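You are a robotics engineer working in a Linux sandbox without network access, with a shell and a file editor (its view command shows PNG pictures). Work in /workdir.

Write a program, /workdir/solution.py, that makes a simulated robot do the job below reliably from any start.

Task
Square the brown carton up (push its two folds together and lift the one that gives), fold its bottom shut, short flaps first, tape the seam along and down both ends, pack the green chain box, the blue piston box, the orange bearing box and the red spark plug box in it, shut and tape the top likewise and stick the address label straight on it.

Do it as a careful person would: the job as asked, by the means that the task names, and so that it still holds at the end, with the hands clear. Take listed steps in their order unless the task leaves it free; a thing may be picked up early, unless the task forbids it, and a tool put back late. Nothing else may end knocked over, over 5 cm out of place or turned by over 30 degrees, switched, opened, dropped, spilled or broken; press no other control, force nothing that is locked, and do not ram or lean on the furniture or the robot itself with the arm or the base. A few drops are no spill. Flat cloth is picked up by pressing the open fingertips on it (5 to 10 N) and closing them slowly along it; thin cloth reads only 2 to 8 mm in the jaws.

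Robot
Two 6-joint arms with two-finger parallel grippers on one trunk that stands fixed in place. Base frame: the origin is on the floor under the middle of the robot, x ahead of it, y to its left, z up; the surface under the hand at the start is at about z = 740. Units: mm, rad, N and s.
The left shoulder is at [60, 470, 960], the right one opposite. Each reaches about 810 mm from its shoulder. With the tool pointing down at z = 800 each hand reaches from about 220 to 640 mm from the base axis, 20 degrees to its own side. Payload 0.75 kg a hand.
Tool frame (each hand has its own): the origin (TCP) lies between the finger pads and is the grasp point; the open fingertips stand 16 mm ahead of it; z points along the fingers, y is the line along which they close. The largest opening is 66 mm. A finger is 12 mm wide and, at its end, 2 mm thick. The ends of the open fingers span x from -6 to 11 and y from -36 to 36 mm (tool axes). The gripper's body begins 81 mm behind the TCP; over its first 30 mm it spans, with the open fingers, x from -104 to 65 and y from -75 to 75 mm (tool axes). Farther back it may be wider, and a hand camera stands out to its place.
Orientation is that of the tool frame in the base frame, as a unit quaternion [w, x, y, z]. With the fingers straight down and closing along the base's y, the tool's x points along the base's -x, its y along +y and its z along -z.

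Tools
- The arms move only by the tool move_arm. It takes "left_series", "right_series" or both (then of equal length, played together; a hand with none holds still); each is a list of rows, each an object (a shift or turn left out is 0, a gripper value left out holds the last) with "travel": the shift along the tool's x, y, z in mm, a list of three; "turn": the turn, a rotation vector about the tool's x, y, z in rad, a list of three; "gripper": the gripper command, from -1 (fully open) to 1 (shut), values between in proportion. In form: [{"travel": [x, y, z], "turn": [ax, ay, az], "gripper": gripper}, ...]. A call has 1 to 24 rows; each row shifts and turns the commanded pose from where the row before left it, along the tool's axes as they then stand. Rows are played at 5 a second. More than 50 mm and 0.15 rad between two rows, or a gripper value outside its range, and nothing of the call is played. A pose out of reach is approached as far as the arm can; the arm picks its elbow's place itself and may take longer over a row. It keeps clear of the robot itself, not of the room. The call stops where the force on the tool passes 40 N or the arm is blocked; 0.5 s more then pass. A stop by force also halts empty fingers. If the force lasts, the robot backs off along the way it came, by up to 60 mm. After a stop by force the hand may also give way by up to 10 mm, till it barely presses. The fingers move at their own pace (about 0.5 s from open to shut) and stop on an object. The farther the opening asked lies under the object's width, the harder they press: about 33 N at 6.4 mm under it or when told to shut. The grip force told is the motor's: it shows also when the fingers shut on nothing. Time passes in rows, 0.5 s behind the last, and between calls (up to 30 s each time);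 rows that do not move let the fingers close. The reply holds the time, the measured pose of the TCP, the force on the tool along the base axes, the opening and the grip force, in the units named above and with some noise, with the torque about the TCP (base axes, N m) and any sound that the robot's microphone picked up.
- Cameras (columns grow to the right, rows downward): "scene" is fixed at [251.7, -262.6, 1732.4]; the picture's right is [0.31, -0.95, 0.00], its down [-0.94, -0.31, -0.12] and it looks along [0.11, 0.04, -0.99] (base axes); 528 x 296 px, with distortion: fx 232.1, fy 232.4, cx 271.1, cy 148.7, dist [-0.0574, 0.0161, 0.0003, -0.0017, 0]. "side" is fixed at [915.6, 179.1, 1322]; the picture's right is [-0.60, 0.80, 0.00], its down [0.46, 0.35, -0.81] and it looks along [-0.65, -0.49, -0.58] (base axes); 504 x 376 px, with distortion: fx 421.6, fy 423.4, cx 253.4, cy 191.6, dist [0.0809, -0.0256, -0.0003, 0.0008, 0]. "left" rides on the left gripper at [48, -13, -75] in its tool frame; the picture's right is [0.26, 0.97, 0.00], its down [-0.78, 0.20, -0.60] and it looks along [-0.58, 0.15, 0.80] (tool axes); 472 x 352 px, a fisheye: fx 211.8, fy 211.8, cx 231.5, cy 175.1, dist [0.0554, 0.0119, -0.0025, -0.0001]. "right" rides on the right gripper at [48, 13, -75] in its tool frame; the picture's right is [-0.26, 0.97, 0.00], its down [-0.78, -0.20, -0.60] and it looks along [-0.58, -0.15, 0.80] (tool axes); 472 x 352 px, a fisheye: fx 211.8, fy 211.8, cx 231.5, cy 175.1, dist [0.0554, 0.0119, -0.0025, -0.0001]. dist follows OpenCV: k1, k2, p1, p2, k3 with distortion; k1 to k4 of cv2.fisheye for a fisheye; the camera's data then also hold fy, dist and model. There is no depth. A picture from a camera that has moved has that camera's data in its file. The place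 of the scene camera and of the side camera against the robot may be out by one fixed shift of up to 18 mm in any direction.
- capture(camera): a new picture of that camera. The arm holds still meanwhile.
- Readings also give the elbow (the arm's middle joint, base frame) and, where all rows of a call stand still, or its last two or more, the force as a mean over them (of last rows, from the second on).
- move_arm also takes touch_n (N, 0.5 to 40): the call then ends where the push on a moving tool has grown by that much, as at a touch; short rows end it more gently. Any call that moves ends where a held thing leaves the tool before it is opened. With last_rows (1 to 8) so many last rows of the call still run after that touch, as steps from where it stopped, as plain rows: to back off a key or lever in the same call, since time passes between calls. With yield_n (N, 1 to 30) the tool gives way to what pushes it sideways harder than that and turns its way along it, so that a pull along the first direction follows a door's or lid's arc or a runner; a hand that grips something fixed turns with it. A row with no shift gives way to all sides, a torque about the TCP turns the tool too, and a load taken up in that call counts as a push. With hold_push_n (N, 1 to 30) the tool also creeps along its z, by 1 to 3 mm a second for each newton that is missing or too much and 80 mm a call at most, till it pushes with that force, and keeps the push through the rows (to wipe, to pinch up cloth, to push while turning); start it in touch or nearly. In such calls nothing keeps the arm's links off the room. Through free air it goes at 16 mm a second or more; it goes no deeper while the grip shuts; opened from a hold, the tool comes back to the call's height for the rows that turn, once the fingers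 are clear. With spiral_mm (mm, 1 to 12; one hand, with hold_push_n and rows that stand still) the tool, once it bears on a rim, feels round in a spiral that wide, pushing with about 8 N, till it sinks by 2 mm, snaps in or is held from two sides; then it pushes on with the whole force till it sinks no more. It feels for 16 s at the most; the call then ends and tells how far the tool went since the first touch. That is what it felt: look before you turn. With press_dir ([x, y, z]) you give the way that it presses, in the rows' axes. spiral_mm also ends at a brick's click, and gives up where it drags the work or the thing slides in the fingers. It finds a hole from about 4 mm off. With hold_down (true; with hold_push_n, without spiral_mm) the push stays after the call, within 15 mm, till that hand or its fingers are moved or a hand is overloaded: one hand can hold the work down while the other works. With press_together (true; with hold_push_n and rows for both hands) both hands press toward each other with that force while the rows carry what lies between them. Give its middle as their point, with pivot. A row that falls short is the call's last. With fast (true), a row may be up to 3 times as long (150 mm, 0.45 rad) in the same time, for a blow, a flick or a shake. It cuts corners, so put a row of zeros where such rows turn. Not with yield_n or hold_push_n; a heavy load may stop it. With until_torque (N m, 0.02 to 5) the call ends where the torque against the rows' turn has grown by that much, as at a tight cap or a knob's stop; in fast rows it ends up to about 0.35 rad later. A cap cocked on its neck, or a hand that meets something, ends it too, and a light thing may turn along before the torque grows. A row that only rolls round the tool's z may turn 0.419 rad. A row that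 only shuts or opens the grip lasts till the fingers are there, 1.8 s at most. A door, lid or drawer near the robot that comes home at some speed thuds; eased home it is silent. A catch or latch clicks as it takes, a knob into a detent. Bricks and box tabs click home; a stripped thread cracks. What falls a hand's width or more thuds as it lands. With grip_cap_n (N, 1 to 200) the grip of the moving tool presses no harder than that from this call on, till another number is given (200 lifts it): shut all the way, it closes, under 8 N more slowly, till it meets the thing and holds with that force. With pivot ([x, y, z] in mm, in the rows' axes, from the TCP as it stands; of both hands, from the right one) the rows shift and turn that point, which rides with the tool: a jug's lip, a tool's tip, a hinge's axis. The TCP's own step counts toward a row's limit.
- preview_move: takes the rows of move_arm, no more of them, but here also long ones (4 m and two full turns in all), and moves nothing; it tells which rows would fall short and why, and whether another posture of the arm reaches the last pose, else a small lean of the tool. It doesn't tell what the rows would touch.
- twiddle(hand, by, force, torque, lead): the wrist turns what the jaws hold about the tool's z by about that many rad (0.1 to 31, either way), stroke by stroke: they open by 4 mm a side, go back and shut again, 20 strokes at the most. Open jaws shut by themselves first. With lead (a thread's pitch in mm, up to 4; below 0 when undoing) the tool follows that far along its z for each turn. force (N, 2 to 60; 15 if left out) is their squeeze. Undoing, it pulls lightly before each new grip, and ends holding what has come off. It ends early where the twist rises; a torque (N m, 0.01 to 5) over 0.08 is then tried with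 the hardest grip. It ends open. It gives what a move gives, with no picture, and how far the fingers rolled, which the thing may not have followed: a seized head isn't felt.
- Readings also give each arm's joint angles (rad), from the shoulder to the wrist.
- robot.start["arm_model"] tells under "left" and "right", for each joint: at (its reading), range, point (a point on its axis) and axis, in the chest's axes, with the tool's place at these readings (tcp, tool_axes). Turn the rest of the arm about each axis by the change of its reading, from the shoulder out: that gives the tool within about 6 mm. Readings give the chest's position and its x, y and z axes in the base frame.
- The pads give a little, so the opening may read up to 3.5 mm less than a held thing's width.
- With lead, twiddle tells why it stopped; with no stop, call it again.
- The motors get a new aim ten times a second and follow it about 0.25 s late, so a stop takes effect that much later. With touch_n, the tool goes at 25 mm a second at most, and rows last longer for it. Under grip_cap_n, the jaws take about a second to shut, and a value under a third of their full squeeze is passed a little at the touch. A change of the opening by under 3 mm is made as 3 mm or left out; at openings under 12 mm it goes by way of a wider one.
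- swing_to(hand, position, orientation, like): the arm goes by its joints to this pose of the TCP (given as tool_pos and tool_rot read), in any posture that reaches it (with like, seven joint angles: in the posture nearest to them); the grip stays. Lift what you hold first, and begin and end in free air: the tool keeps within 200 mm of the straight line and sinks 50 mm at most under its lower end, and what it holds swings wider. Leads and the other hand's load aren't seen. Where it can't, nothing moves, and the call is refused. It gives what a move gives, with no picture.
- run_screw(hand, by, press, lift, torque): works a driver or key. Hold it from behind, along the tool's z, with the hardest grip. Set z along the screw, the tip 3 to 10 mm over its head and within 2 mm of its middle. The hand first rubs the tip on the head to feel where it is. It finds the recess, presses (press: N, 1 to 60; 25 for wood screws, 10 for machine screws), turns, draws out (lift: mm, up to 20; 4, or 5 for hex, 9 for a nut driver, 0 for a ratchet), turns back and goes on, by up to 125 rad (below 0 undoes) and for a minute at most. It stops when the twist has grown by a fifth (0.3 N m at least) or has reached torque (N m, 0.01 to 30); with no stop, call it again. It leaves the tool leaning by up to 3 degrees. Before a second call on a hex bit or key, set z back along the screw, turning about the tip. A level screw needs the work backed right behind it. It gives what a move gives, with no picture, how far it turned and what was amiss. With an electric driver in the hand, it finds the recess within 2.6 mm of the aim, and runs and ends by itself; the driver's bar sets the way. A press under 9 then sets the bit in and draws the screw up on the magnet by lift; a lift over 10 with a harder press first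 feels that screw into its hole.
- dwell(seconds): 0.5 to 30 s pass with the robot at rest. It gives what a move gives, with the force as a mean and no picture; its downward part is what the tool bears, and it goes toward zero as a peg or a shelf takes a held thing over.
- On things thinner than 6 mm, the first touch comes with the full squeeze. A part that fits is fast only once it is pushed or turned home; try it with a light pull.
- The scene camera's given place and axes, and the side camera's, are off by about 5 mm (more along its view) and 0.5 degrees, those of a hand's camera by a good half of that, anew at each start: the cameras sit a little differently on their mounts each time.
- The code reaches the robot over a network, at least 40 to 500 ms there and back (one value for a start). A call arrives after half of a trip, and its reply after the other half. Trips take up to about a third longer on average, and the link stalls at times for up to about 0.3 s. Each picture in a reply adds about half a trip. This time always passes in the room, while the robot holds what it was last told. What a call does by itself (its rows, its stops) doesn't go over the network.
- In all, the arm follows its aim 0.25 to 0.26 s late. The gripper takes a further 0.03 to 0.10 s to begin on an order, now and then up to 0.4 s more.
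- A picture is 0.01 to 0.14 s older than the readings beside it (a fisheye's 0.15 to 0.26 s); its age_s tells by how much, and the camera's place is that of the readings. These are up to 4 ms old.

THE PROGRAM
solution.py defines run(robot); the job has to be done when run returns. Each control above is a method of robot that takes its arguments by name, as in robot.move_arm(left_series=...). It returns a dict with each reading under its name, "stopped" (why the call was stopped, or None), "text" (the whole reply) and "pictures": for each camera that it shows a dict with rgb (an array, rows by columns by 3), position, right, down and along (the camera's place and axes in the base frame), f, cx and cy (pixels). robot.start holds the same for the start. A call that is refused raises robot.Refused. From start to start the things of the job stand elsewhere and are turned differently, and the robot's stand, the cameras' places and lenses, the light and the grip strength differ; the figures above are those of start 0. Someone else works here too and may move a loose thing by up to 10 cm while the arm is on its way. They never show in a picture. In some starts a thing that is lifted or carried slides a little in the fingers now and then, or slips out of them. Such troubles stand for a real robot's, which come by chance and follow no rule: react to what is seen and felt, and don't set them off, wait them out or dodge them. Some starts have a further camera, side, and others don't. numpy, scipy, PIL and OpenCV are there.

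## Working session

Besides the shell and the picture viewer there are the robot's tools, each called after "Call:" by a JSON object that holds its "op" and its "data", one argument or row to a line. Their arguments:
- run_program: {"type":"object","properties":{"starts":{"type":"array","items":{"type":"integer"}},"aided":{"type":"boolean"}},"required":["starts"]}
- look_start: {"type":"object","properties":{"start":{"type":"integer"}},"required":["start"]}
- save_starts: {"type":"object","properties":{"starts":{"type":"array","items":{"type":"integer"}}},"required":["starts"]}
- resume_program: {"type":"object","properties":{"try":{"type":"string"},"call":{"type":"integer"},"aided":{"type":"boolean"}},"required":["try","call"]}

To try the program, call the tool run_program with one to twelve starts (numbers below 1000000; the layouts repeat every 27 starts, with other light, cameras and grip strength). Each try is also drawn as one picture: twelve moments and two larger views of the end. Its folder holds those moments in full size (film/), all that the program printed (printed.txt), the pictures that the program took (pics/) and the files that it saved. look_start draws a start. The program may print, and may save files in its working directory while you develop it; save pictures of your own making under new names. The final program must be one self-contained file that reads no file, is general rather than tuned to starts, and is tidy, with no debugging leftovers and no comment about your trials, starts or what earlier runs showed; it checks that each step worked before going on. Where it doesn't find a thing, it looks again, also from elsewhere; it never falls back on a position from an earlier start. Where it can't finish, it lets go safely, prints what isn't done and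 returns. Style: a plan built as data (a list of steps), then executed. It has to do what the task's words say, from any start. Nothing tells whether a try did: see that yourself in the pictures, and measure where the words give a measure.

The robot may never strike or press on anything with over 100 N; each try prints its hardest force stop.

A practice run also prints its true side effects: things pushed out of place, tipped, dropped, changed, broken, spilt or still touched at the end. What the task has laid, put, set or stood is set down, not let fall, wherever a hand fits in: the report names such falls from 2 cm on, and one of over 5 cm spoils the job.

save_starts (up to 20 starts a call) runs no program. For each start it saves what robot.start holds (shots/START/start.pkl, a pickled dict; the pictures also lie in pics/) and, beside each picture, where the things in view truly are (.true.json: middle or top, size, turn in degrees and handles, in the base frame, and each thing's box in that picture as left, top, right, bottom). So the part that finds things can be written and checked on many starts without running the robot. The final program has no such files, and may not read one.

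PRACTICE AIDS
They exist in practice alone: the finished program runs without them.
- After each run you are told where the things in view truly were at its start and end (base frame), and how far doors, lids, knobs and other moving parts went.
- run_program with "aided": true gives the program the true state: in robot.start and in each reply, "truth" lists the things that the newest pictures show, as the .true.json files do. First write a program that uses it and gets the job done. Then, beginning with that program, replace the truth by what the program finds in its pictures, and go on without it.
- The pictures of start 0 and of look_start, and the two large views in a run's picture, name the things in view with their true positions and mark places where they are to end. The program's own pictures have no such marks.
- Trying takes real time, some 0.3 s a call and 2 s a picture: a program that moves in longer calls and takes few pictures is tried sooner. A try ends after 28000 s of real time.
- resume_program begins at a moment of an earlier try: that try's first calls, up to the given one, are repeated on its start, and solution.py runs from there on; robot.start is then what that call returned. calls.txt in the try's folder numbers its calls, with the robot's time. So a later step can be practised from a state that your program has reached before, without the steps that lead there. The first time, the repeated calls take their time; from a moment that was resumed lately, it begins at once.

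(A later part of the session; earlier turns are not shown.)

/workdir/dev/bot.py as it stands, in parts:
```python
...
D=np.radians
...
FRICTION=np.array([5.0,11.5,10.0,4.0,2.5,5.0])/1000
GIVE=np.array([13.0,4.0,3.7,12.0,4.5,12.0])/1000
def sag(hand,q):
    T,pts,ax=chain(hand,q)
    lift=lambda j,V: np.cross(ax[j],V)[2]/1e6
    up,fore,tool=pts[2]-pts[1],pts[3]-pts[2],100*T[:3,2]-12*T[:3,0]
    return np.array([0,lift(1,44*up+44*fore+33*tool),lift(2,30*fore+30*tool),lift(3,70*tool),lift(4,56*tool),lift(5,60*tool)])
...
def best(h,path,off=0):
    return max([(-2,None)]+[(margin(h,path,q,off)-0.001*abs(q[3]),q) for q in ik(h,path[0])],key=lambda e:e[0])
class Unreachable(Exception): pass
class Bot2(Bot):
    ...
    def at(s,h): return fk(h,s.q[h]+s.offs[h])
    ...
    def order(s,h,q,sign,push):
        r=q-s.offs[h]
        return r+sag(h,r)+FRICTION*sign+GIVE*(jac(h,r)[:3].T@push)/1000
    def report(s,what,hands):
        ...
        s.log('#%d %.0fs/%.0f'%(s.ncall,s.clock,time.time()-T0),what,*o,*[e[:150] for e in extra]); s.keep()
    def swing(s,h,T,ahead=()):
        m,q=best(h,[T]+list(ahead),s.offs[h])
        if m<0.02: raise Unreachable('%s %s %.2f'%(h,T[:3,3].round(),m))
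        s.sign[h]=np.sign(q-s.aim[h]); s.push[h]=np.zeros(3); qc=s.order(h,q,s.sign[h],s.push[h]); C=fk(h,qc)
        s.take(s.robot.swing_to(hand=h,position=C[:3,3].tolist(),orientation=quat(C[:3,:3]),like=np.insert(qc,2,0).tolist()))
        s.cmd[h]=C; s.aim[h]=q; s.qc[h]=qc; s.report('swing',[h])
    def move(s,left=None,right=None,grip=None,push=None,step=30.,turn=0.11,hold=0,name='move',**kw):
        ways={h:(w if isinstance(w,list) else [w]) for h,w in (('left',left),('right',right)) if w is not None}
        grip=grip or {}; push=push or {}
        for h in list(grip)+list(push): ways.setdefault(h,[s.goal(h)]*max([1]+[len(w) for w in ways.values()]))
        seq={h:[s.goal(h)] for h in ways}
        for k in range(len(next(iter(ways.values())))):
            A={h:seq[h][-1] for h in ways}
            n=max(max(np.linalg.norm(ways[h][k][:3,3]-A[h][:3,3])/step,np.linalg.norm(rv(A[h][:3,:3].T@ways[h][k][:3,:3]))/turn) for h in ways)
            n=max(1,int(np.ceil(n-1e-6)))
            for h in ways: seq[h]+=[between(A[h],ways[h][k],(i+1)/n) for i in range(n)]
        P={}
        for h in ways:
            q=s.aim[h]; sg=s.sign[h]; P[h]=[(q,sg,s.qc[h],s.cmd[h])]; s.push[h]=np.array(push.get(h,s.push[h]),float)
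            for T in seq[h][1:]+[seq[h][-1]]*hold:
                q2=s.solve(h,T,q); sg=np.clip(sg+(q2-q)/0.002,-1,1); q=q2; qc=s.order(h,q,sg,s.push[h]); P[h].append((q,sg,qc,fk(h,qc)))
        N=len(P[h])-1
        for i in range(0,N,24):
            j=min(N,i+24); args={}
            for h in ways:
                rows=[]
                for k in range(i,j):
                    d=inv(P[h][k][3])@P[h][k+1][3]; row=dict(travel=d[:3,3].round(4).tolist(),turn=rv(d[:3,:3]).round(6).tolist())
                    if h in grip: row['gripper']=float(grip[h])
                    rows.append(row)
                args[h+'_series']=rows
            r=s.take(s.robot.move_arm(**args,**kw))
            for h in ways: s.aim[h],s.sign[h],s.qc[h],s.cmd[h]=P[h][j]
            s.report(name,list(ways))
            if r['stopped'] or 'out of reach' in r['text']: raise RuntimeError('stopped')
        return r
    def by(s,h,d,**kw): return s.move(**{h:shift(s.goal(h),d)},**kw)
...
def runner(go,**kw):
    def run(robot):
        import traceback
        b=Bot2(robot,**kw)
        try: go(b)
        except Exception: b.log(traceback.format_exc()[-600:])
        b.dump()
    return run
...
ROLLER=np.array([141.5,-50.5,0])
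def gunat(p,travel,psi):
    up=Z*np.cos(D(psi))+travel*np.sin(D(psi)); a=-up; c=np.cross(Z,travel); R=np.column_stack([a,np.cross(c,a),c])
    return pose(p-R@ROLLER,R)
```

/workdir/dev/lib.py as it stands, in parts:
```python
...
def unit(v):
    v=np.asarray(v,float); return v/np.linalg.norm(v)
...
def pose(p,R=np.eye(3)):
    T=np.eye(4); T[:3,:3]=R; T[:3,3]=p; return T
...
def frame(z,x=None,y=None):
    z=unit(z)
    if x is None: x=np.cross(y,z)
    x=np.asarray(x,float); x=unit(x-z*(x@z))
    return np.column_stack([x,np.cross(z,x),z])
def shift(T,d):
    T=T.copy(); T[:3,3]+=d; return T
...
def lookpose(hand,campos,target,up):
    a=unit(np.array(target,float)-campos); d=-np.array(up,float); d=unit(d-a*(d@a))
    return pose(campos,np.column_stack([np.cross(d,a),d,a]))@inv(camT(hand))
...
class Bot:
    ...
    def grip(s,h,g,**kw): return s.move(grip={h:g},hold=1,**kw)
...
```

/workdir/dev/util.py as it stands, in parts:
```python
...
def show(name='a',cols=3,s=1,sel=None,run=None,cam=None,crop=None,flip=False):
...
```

```bash
cd /workdir; dev/s 40 "cols=3,s=1.5,flip=True,crop=(90,50,420,330)"
```

```text
/workdir/runs/024_start19
#26 45s/52 move L tip [409 -89 842] e[ 4  2 -4] F[ 10 -12  -6] w66.0
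#27 47s/58 move R tip [ 580 -316  936] e[ 1 -7 -5] F[-19   0  -7] w21.9
#28 49s/60 move R tip [ 581 -315  912] e[ 2 -5 -5] F[3 0 1] w21.9
#29 51s/63 move R tip [ 576 -315  901] e[ -3  -5 -16] F[ 3 -1  4] w22.2
#30 54s/69 move R tip [ 522 -282  898] e[ -5  -2 -18] F[17  1 -4] w22.5
   gun -33 [-11.     0.5    2.54] [-5.6  -2.46 -0.59] 153.0 89 [-0.02  0.33  0.04] []
#32 56s/74 move R tip [ 526 -280  934] e[-1  0 -8] F[  1   0 -10] w21.9
#33 59s/81 move R tip [ 398 -205  963] e[12 -7 -7] F[13  4 -2] w22.8 right hand out of reach, approached as far as the arm can: row 11 (row 11: joint 6 at its end (1 is at the shoulder); short by 15.0 mm and 0.105 rad)
Traceback (most recent call last):
  File "/workdir/dev/bot.py", line 111, in run
    try: go(b)
         ~~^^^
  File "solution.py", line 12, in go
    b.move(right=T(s0,25,psi)); b.move(right=T(s0,0,psi),step=10); b.move(push={'right':-Z*f},hold=3)
    ~~~~~~^^^^^^^^^^^^^^^^^^^^
  File "/workdir/dev/bot.py", line 97, in move
    if r['stopped'] or 'out of reach' in r['text']: raise RuntimeError('stopped')
                                                    ^^^^^^^^^^^^^^^^^^^^^^^^^^^^^
RuntimeError: stopped

23:47:44
```

View /workdir/v/a.png

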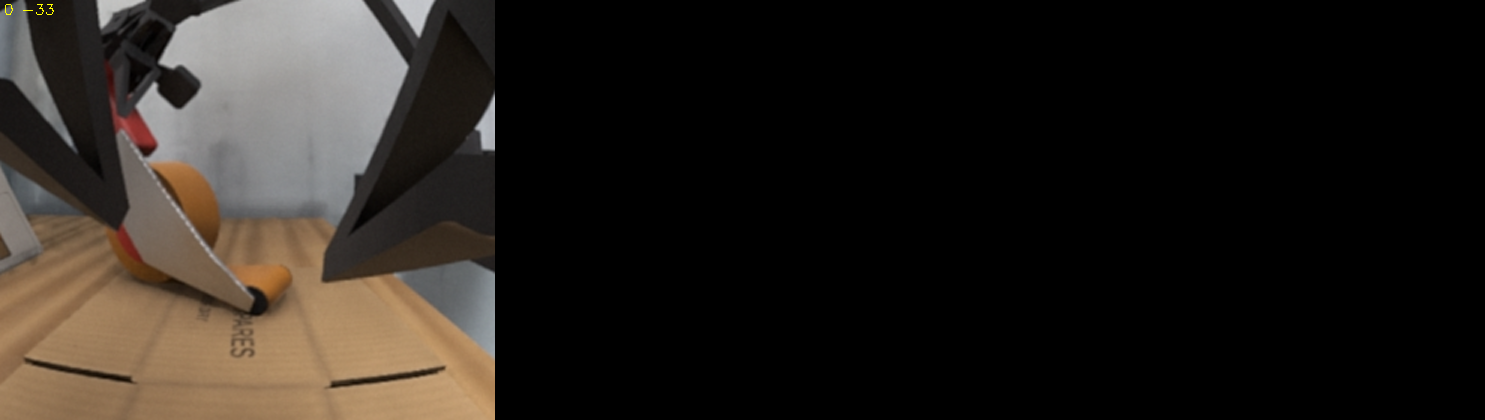

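```bash
cd /workdir; python3 - <<'E'
s=open('dev/bot.py').read()
s=s.replace("return r+sag(h,r)+FRICTION*sign+GIVE*(jac(h,r)[:3].T@push)/1000",
"""R=fk(h,r)[:3,:3]; w,com,nose=s.mem.get('load'+h,(0,np.zeros(3),np.zeros(3)))
        W=np.r_[push+w*Z,np.cross(R@nose,push)+np.cross(R@com,w*Z)]
        return r+sag(h,r)+FRICTION*sign+GIVE*(jac(h,r).T@W)/1000""")
open('dev/bot.py','w').write(s)
E
cat > solution.py <<'E'
import sys; sys.path.insert(0,'/workdir/dev')
from bot import *
G=pose([439,-456,769],rz(D(10)))
hold=pose([-52,-18,0],frame(-Z,x=X))
def go(b):
    T=G@hold
    b.swing('left',lookpose('left',[400,10,870],[410,-230,830],-Z))
    b.swing('right',shift(T,Z*100),[T]); b.move(right=T,step=15,hold=1); b.grip('right',1)
    b.by('right',Z*250,step=15,hold=3); b.cap('right'); b.cap('left'); t=b.fresh['red tape gun']; b.log(t)
    H=inv(pose(t['centre'],rz(D(t['yaw']))@ry(D(t['tilt']))))@b.at('right'); b.log(H.round(2)); b.mem['H']=H
    b.mem['loadright']=(3.5,(inv(H)@[20,-5,0,1])[:3],(inv(H)@np.r_[ROLLER,1])[:3])
    tr=unit([-.87,.5,0]); p=np.array([460,-250,753+12.])
    T=lambda s,h,psi:gunat(p+tr*s+Z*h,tr,psi)@H
    def look(name):
        b.cap('left',name); t=b.fresh.get('red tape gun'); E=b.at('right')@inv(H)
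        if t: b.log('   gun',name,np.array(t['centre'])-E[:3,3],np.array(t['handles'][0])-(E@[-93.4,-18,0,1])[:3],t['yaw'],t['tilt'],b.M['right'],[(k,b.fresh[k]) for k in b.fresh if 'tape' in k and 'gun' not in k])
    for psi,s0,s1,f in ((30,0,60,10),(60,0,60,6),(0,60,0,12),(0,0,60,22)):
        b.move(right=T(s0,25,psi)); b.move(right=T(s0,0,psi),step=10); b.move(push={'right':-Z*f},hold=3)
        b.move(right=T(s1,0,psi),step=8,hold=1); look('%d'%psi)
        b.move(right=T(s1,25,psi),push={'right':Z*0},step=10)
    look('end')
run=runner(go,start=19)
E
```

```text
(no output)
```

Call:
{"op": "run_program", "data": {
  "starts": [19],
  "aided": true
}}

```text
start 19: the program ran to its end; ended at 1 s after 1 calls; force stops 0; side effects: none; picture: runs/025_start19/film.png
truly, at the start (base frame, mm): brown carton middle [405.0, -80.0, 742.0], turned -90.0 degrees; green chain box middle [299.0, 87.0, 751.0], turned -84.0 degrees; brown carton inside top [360.0, -80.0, 813.0], turned -90.0 degrees; blue piston box middle [319.0, 219.0, 761.0], turned 156.0 degrees; orange bearing box middle [482.0, 279.0, 750.0], turned -90.0 degrees; red spark plug box middle [361.0, 304.0, 752.0], turned 171.0 degrees; address label middle [550.0, 220.0, 815.0], turned -90.0 degrees; brown carton left bottom flap middle [323.0, -50.0, 748.0], turned to 0.0 degrees (shut 90.0, open 0.0); brown carton front bottom flap middle [319.0, -80.0, 742.0], turned to 0.0 degrees (shut 90.0, open 0.0); brown carton left wall middle [405.0, -50.0, 748.0], turned to 2.0 degrees (shut 90.0, open 0.0); brown carton back bottom flap middle [319.0, -220.0, 751.0], turned to 0.0 degrees (shut 90.0, open 0.0); brown carton left top flap middle [487.0, -50.0, 748.0],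 turned to 0.0 degrees (shut 90.0, open 0.0); brown carton back wall middle [405.0, -220.0, 751.0], turned to 178.0 degrees (shut 90.0, open 0.0); brown carton front top flap middle [491.0, -80.0, 742.0], turned to 0.0 degrees (shut 90.0, open 0.0); brown carton back top flap middle [491.0, -220.0, 751.0], turned to 0.0 degrees (shut 90.0, open 0.0); label feeder middle [576.0, 220.0, 777.0], turned -90.0 degrees
truly, at the end (base frame, mm): brown carton middle [405.0, -80.0, 742.0], turned -90.0 degrees; green chain box middle [299.0, 87.0, 751.0], turned -84.0 degrees; brown carton inside top [360.0, -80.0, 813.0], turned -90.0 degrees; blue piston box middle [319.0, 219.0, 761.0], turned 156.0 degrees; orange bearing box middle [482.0, 279.0, 750.0], turned -90.0 degrees; red spark plug box middle [361.0, 304.0, 752.0], turned 171.0 degrees; address label middle [550.0, 220.0, 815.0], turned -90.0 degrees; brown carton left bottom flap middle [323.0, -50.0, 748.0], turned to 0.0 degrees (shut 90.0, open 0.0); brown carton front bottom flap middle [319.0, -80.0, 742.0], turned to 0.0 degrees (shut 90.0, open 0.0); brown carton left wall middle [405.0, -50.0, 748.0], turned to 2.0 degrees (shut 90.0, open 0.0); brown carton back bottom flap middle [319.0, -220.0, 751.0], turned to 0.0 degrees (shut 90.0, open 0.0); brown carton left top flap middle [487.0, -50.0, 748.0], turned to 0.0 degrees (shut 90.0, open 0.0); brown carton back wall middle [405.0, -220.0, 751.0], turned to 178.0 degrees (shut 90.0, open 0.0); brown carton front top flap middle [491.0, -80.0, 742.0], turned to 0.0 degrees (shut 90.0, open 0.0); brown carton back top flap middle [491.0, -220.0, 751.0], turned to 0.0 degrees (shut 90.0, open 0.0); label feeder middle [576.0, 220.0, 777.0], turned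 -90.0 degrees
truly, parts that move: brown carton left bottom flap turns from 90 (shut) to 0 (open) degrees: 0 at the start, 0 to 0 on the way, 0 at the end; brown carton front bottom flap turns from 90 (shut) to 0 (open) degrees: 0 at the start, 0 to 0 on the way, 0 at the end; brown carton left wall turns from 90 (shut) to 0 (open) degrees: 2 at the start, 2 to 2 on the way, 2 at the end; brown carton back bottom flap turns from 90 (shut) to 0 (open) degrees: 0 at the start, 0 to 0 on the way, 0 at the end; brown carton left top flap turns from 90 (shut) to 0 (open) degrees: 0 at the start, 0 to 0 on the way, 0 at the end; brown carton back wall turns from 90 (shut) to 0 (open) degrees: 178 at the start, 178 to 178 on the way, 178 at the end; brown carton front top flap turns from 90 (shut) to 0 (open) degrees: 0 at the start, 0 to 0 on the way, 0 at the end; brown carton back top flap turns from 90 (shut) to 0 (open) degrees: 0 at the start, 0 to 0 on the way, 0 at the end
```

```bash
cd /workdir; dev/s 50 "cols=4,s=1,flip=True,crop=(40,0,430,352)"
```

```text
/workdir/runs/025_start19
)
    ~~~~~~~^^^^^^^^^^^^^^^^^^^^^^^^^^^^^^^^^^^^^^^^^^^^^^^^^^^^^^^^
  File "/workdir/dev/bot.py", line 69, in swing
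    s.take(s.robot.swing_to(hand=h,position=C[:3,3].tolist(),orientation=quat(C[:3,:3]),like=np.insert(qc,2,0).tolist()))
           ~~~~~~~~~~~~~~~~^^^^^^^^^^^^^^^^^^^^^^^^^^^^^^^^^^^^^^^^^^^^^^^^^^^^^^^^^^^^^^^^^^^^^^^^^^^^^^^^^^^^^^^^^^^^^
           ~~~~~~~~~~~~^^
Refused: it found no way there; nothing moved

23:48:44Traceback (most recent call last):
  File "<string>", line 3, in <module>
    show(cols=4,s=1,flip=True,crop=(40,0,430,352))
    ~~~~^^^^^^^^^^^^^^^^^^^^^^^^^^^^^^^^^^^^^^^^^^
  File "/workdir/dev/util.py", line 32, in show
    save(name,grid(ims,cols))
              ~~~~^^^^^^^^^^
  File "/workdir/dev/util.py", line 14, in grid
    h=max(i.shape[0] for i in imgs); w=max(i.shape[1] for i in imgs)
ValueError: max() iterable argument is empty
```

View /workdir/v/a.png

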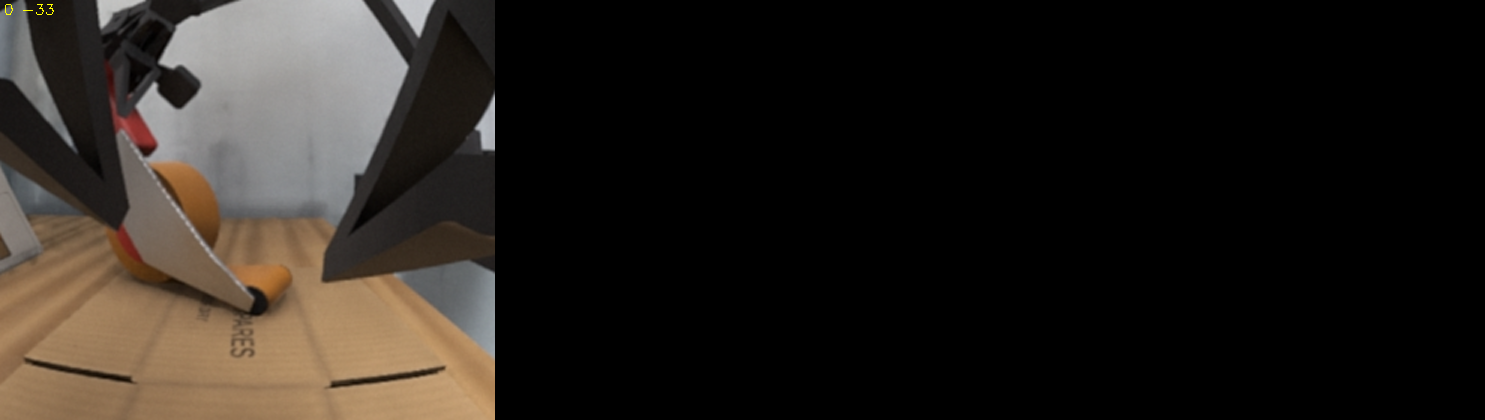

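```bash
cd /workdir; python3 - <<'E'
s=open('dev/bot.py').read()
i=s.index("    def swing(s,h,T,ahead=()):"); j=s.index("    def move(s,left")
s=s[:i]+"""    def swing(s,h,T,ahead=(),**kw):
        m,q=best(h,[T]+list(ahead),s.offs[h])
        if m<0.02: raise Unreachable('%s %s %.2f'%(h,T[:3,3].round(),m))
        n=1+int(np.abs(q-s.aim[h]).max()/0.04)
        s.move(**{h:[fk(h,s.aim[h]+(q-s.aim[h])*(i+1)/n) for i in range(n)][::-1][::2][::-1]},step=45,turn=0.14,push={h:np.zeros(3)},name='swing',**kw)
"""+s[j:]
s=s.replace("for q in ik(h,path[0])],key","for q in ik(h,path[0]) if q[4]>0],key")
open('dev/bot.py','w').write(s)
E
cat > dev/s <<'E'
#!/bin/bash
rm -f /workdir/v/a.png; /workdir/dev/l ${1:-40}; cd /workdir/dev; python3 -c "
from util import *
show(${2:-cam=['side']})" 2>&1 | tail -1
E
cd dev; python3 -c "
from bot import *
T=lookpose('left',[400,10,870],[410,-230,830],-Z); print(ik('left',T))
print(ik('right',pose([439,-456,769],rz(D(10)))@pose([-52,-18,0],frame(-Z,x=X))))
print(ik('right',pose([439,-456,769],rz(D(10)))@pose([-52,-18,0],frame(-Z,x=-X))))"
```

```text
[array([ 0.88025482,  0.81388377,  1.1972636 ,  0.78992435,  0.63158955,
       -1.44510001]), array([ 0.88025482,  0.81388377,  1.1972636 , -2.35166831, -0.63158955,
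        1.69649265])]
[array([-0.03852925,  0.36882681,  2.1822376 ,  0.        ,  0.59052824,
        2.92853048])]
[array([-0.03852925,  0.36882681,  2.1822376 ,  0.        ,  0.59052824,
       -0.21306217])]
```

Call:
{"op": "run_program", "data": {
  "starts": [19],
  "aided": true
}}

```text
start 19: the program ran to its end; ended at 8 s after 2 calls; force stops 1, the hardest at 40 N; side effects: none; picture: runs/026_start19/film.png
truly, at the start (base frame, mm): brown carton middle [405.0, -80.0, 742.0], turned -90.0 degrees; green chain box middle [299.0, 87.0, 751.0], turned -84.0 degrees; brown carton inside top [360.0, -80.0, 813.0], turned -90.0 degrees; blue piston box middle [319.0, 219.0, 761.0], turned 156.0 degrees; orange bearing box middle [482.0, 279.0, 750.0], turned -90.0 degrees; red spark plug box middle [361.0, 304.0, 752.0], turned 171.0 degrees; address label middle [550.0, 220.0, 815.0], turned -90.0 degrees; brown carton left bottom flap middle [323.0, -50.0, 748.0], turned to 0.0 degrees (shut 90.0, open 0.0); brown carton front bottom flap middle [319.0, -80.0, 742.0], turned to 0.0 degrees (shut 90.0, open 0.0); brown carton left wall middle [405.0, -50.0, 748.0], turned to 2.0 degrees (shut 90.0, open 0.0); brown carton back bottom flap middle [319.0, -220.0, 751.0], turned to 0.0 degrees (shut 90.0, open 0.0); brown carton left top flap middle [487.0, -50.0, 748.0], turned to 0.0 degrees (shut 90.0, open 0.0); brown carton back wall middle [405.0, -220.0, 751.0], turned to 178.0 degrees (shut 90.0, open 0.0); brown carton front top flap middle [491.0, -80.0, 742.0], turned to 0.0 degrees (shut 90.0, open 0.0); brown carton back top flap middle [491.0, -220.0, 751.0], turned to 0.0 degrees (shut 90.0, open 0.0); label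 feeder middle [576.0, 220.0, 777.0], turned -90.0 degrees
truly, at the end (base frame, mm): brown carton middle [405.0, -80.0, 742.0], turned -90.0 degrees; green chain box middle [299.0, 87.0, 751.0], turned -84.0 degrees; brown carton inside top [360.0, -80.0, 813.0], turned -90.0 degrees; blue piston box middle [319.0, 219.0, 761.0], turned 156.0 degrees; orange bearing box middle [482.0, 279.0, 750.0], turned -90.0 degrees; red spark plug box middle [361.0, 304.0, 752.0], turned 171.0 degrees; address label middle [550.0, 220.0, 815.0], turned -90.0 degrees; brown carton left wall middle [405.0, -50.0, 748.0], turned to 2.0 degrees (shut 90.0, open 0.0); brown carton left top flap middle [487.0, -50.0, 748.0], turned to 0.0 degrees (shut 90.0, open 0.0); brown carton front top flap middle [491.0, -80.0, 742.0], turned to 0.0 degrees (shut 90.0, open 0.0); brown carton left bottom flap middle [323.0, -50.0, 748.0], turned to 0.0 degrees (shut 90.0, open 0.0); brown carton front bottom flap middle [319.0, -80.0, 742.0], turned to 0.0 degrees (shut 90.0, open 0.0); brown carton back wall middle [405.0, -220.0, 751.0], turned to 178.0 degrees (shut 90.0, open 0.0); brown carton back bottom flap middle [319.0, -220.0, 751.0], turned to 0.0 degrees (shut 90.0, open 0.0); brown carton back top flap middle [491.0, -220.0, 751.0], turned to 0.0 degrees (shut 90.0, open 0.0); leaflet middle [769.0, -150.0, 873.0], turned -90.0 degrees
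truly, parts that move: brown carton left bottom flap turns from 90 (shut) to 0 (open) degrees: 0 at the start, 0 to 0 on the way, 0 at the end; brown carton front bottom flap turns from 90 (shut) to 0 (open) degrees: 0 at the start, 0 to 0 on the way, 0 at the end; brown carton left wall turns from 90 (shut) to 0 (open) degrees: 2 at the start, 2 to 2 on the way, 2 at the end; brown carton back bottom flap turns from 90 (shut) to 0 (open) degrees: 0 at the start, 0 to 0 on the way, 0 at the end; brown carton left top flap turns from 90 (shut) to 0 (open) degrees: 0 at the start, 0 to 0 on the way, 0 at the end; brown carton back wall turns from 90 (shut) to 0 (open) degrees: 178 at the start, 178 to 178 on the way, 178 at the end; brown carton front top flap turns from 90 (shut) to 0 (open) degrees: 0 at the start, 0 to 0 on the way, 0 at the end; brown carton back top flap turns from 90 (shut) to 0 (open) degrees: 0 at the start, 0 to 0 on the way, 0 at the end
```

```bash
cd /workdir; dev/s 50 "cols=4,s=1,flip=True,crop=(40,0,430,352)"
```

```text
/workdir/runs/026_start19
#1 6s/6 swing L tip [397 -66 914] e[15 -1 35] F[-8 18 12] w66.0
#2 8s/9 swing L tip [432 -90 906] e[27 -1 66] F[ 9 -8 -3] w66.0 the right wrist leant on something, up to 17 N stopped in row 5 (right hand): the force on the tool passed its limit at 40 N (the readings are from after th
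^^^^^^^^^^^^^^^^^^^^^^
  File "/workdir/dev/bot.py", line 69, in swing
    s.move(**{h:[fk(h,s.aim[h]+(q-s.aim[h])*(i+1)/n) for i in range(n)][::-1][::2][::-1]},step=45,turn=0.14,push={h:np.zeros(3)},name='swing',**kw)
    ~~~~~~^^^^^^^^^^^^^^^^^^^^^^^^^^^^^^^^^^^^^^^^^^^^^^^^^^^^^^^^^^^^^^^^^^^^^^^^^^^^^^^^^^^^^^^^^^^^^^^^^^^^^^^^^^^^^^^^^^^^^^^^^^^^^^^^^^^^^^^^^
  File "/workdir/dev/bot.py", line 98, in move
    if r['stopped'] or 'out of reach' in r['text']: raise RuntimeError('stopped')
                                                    ^^^^^^^^^^^^^^^^^^^^^^^^^^^^^
RuntimeError: stopped

23:50:03
ValueError: max() iterable argument is empty
```

View /workdir/v/a.png

```text
The path /workdir/v/a.png does not exist. Please provide a valid path.
```

```bash
cd /workdir; ls; wc -l dev/*.py solution.py; ls runs
```

```text
dev
pics
runs
shots
solution.py
start0
v
  122 dev/bot.py
   12 dev/cal.py
    8 dev/give.py
   41 dev/ident.py
   29 dev/ident2.py
  168 dev/lib.py
   50 dev/truecam.py
   32 dev/util.py
   33 dev/vis.py
   22 solution.py
  517 total
003_start0
004_start0
005_start19
006_start19
006_start5
007_start19
008_start19
009_start19
010_start19
011_start19
012_start19
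013_start19
014_start19
015_start19
016_start19
017_start19
018_start19
019_start19
020_start19
021_start19
022_start19
023_start19
024_start19
025_start19
026_start19
```

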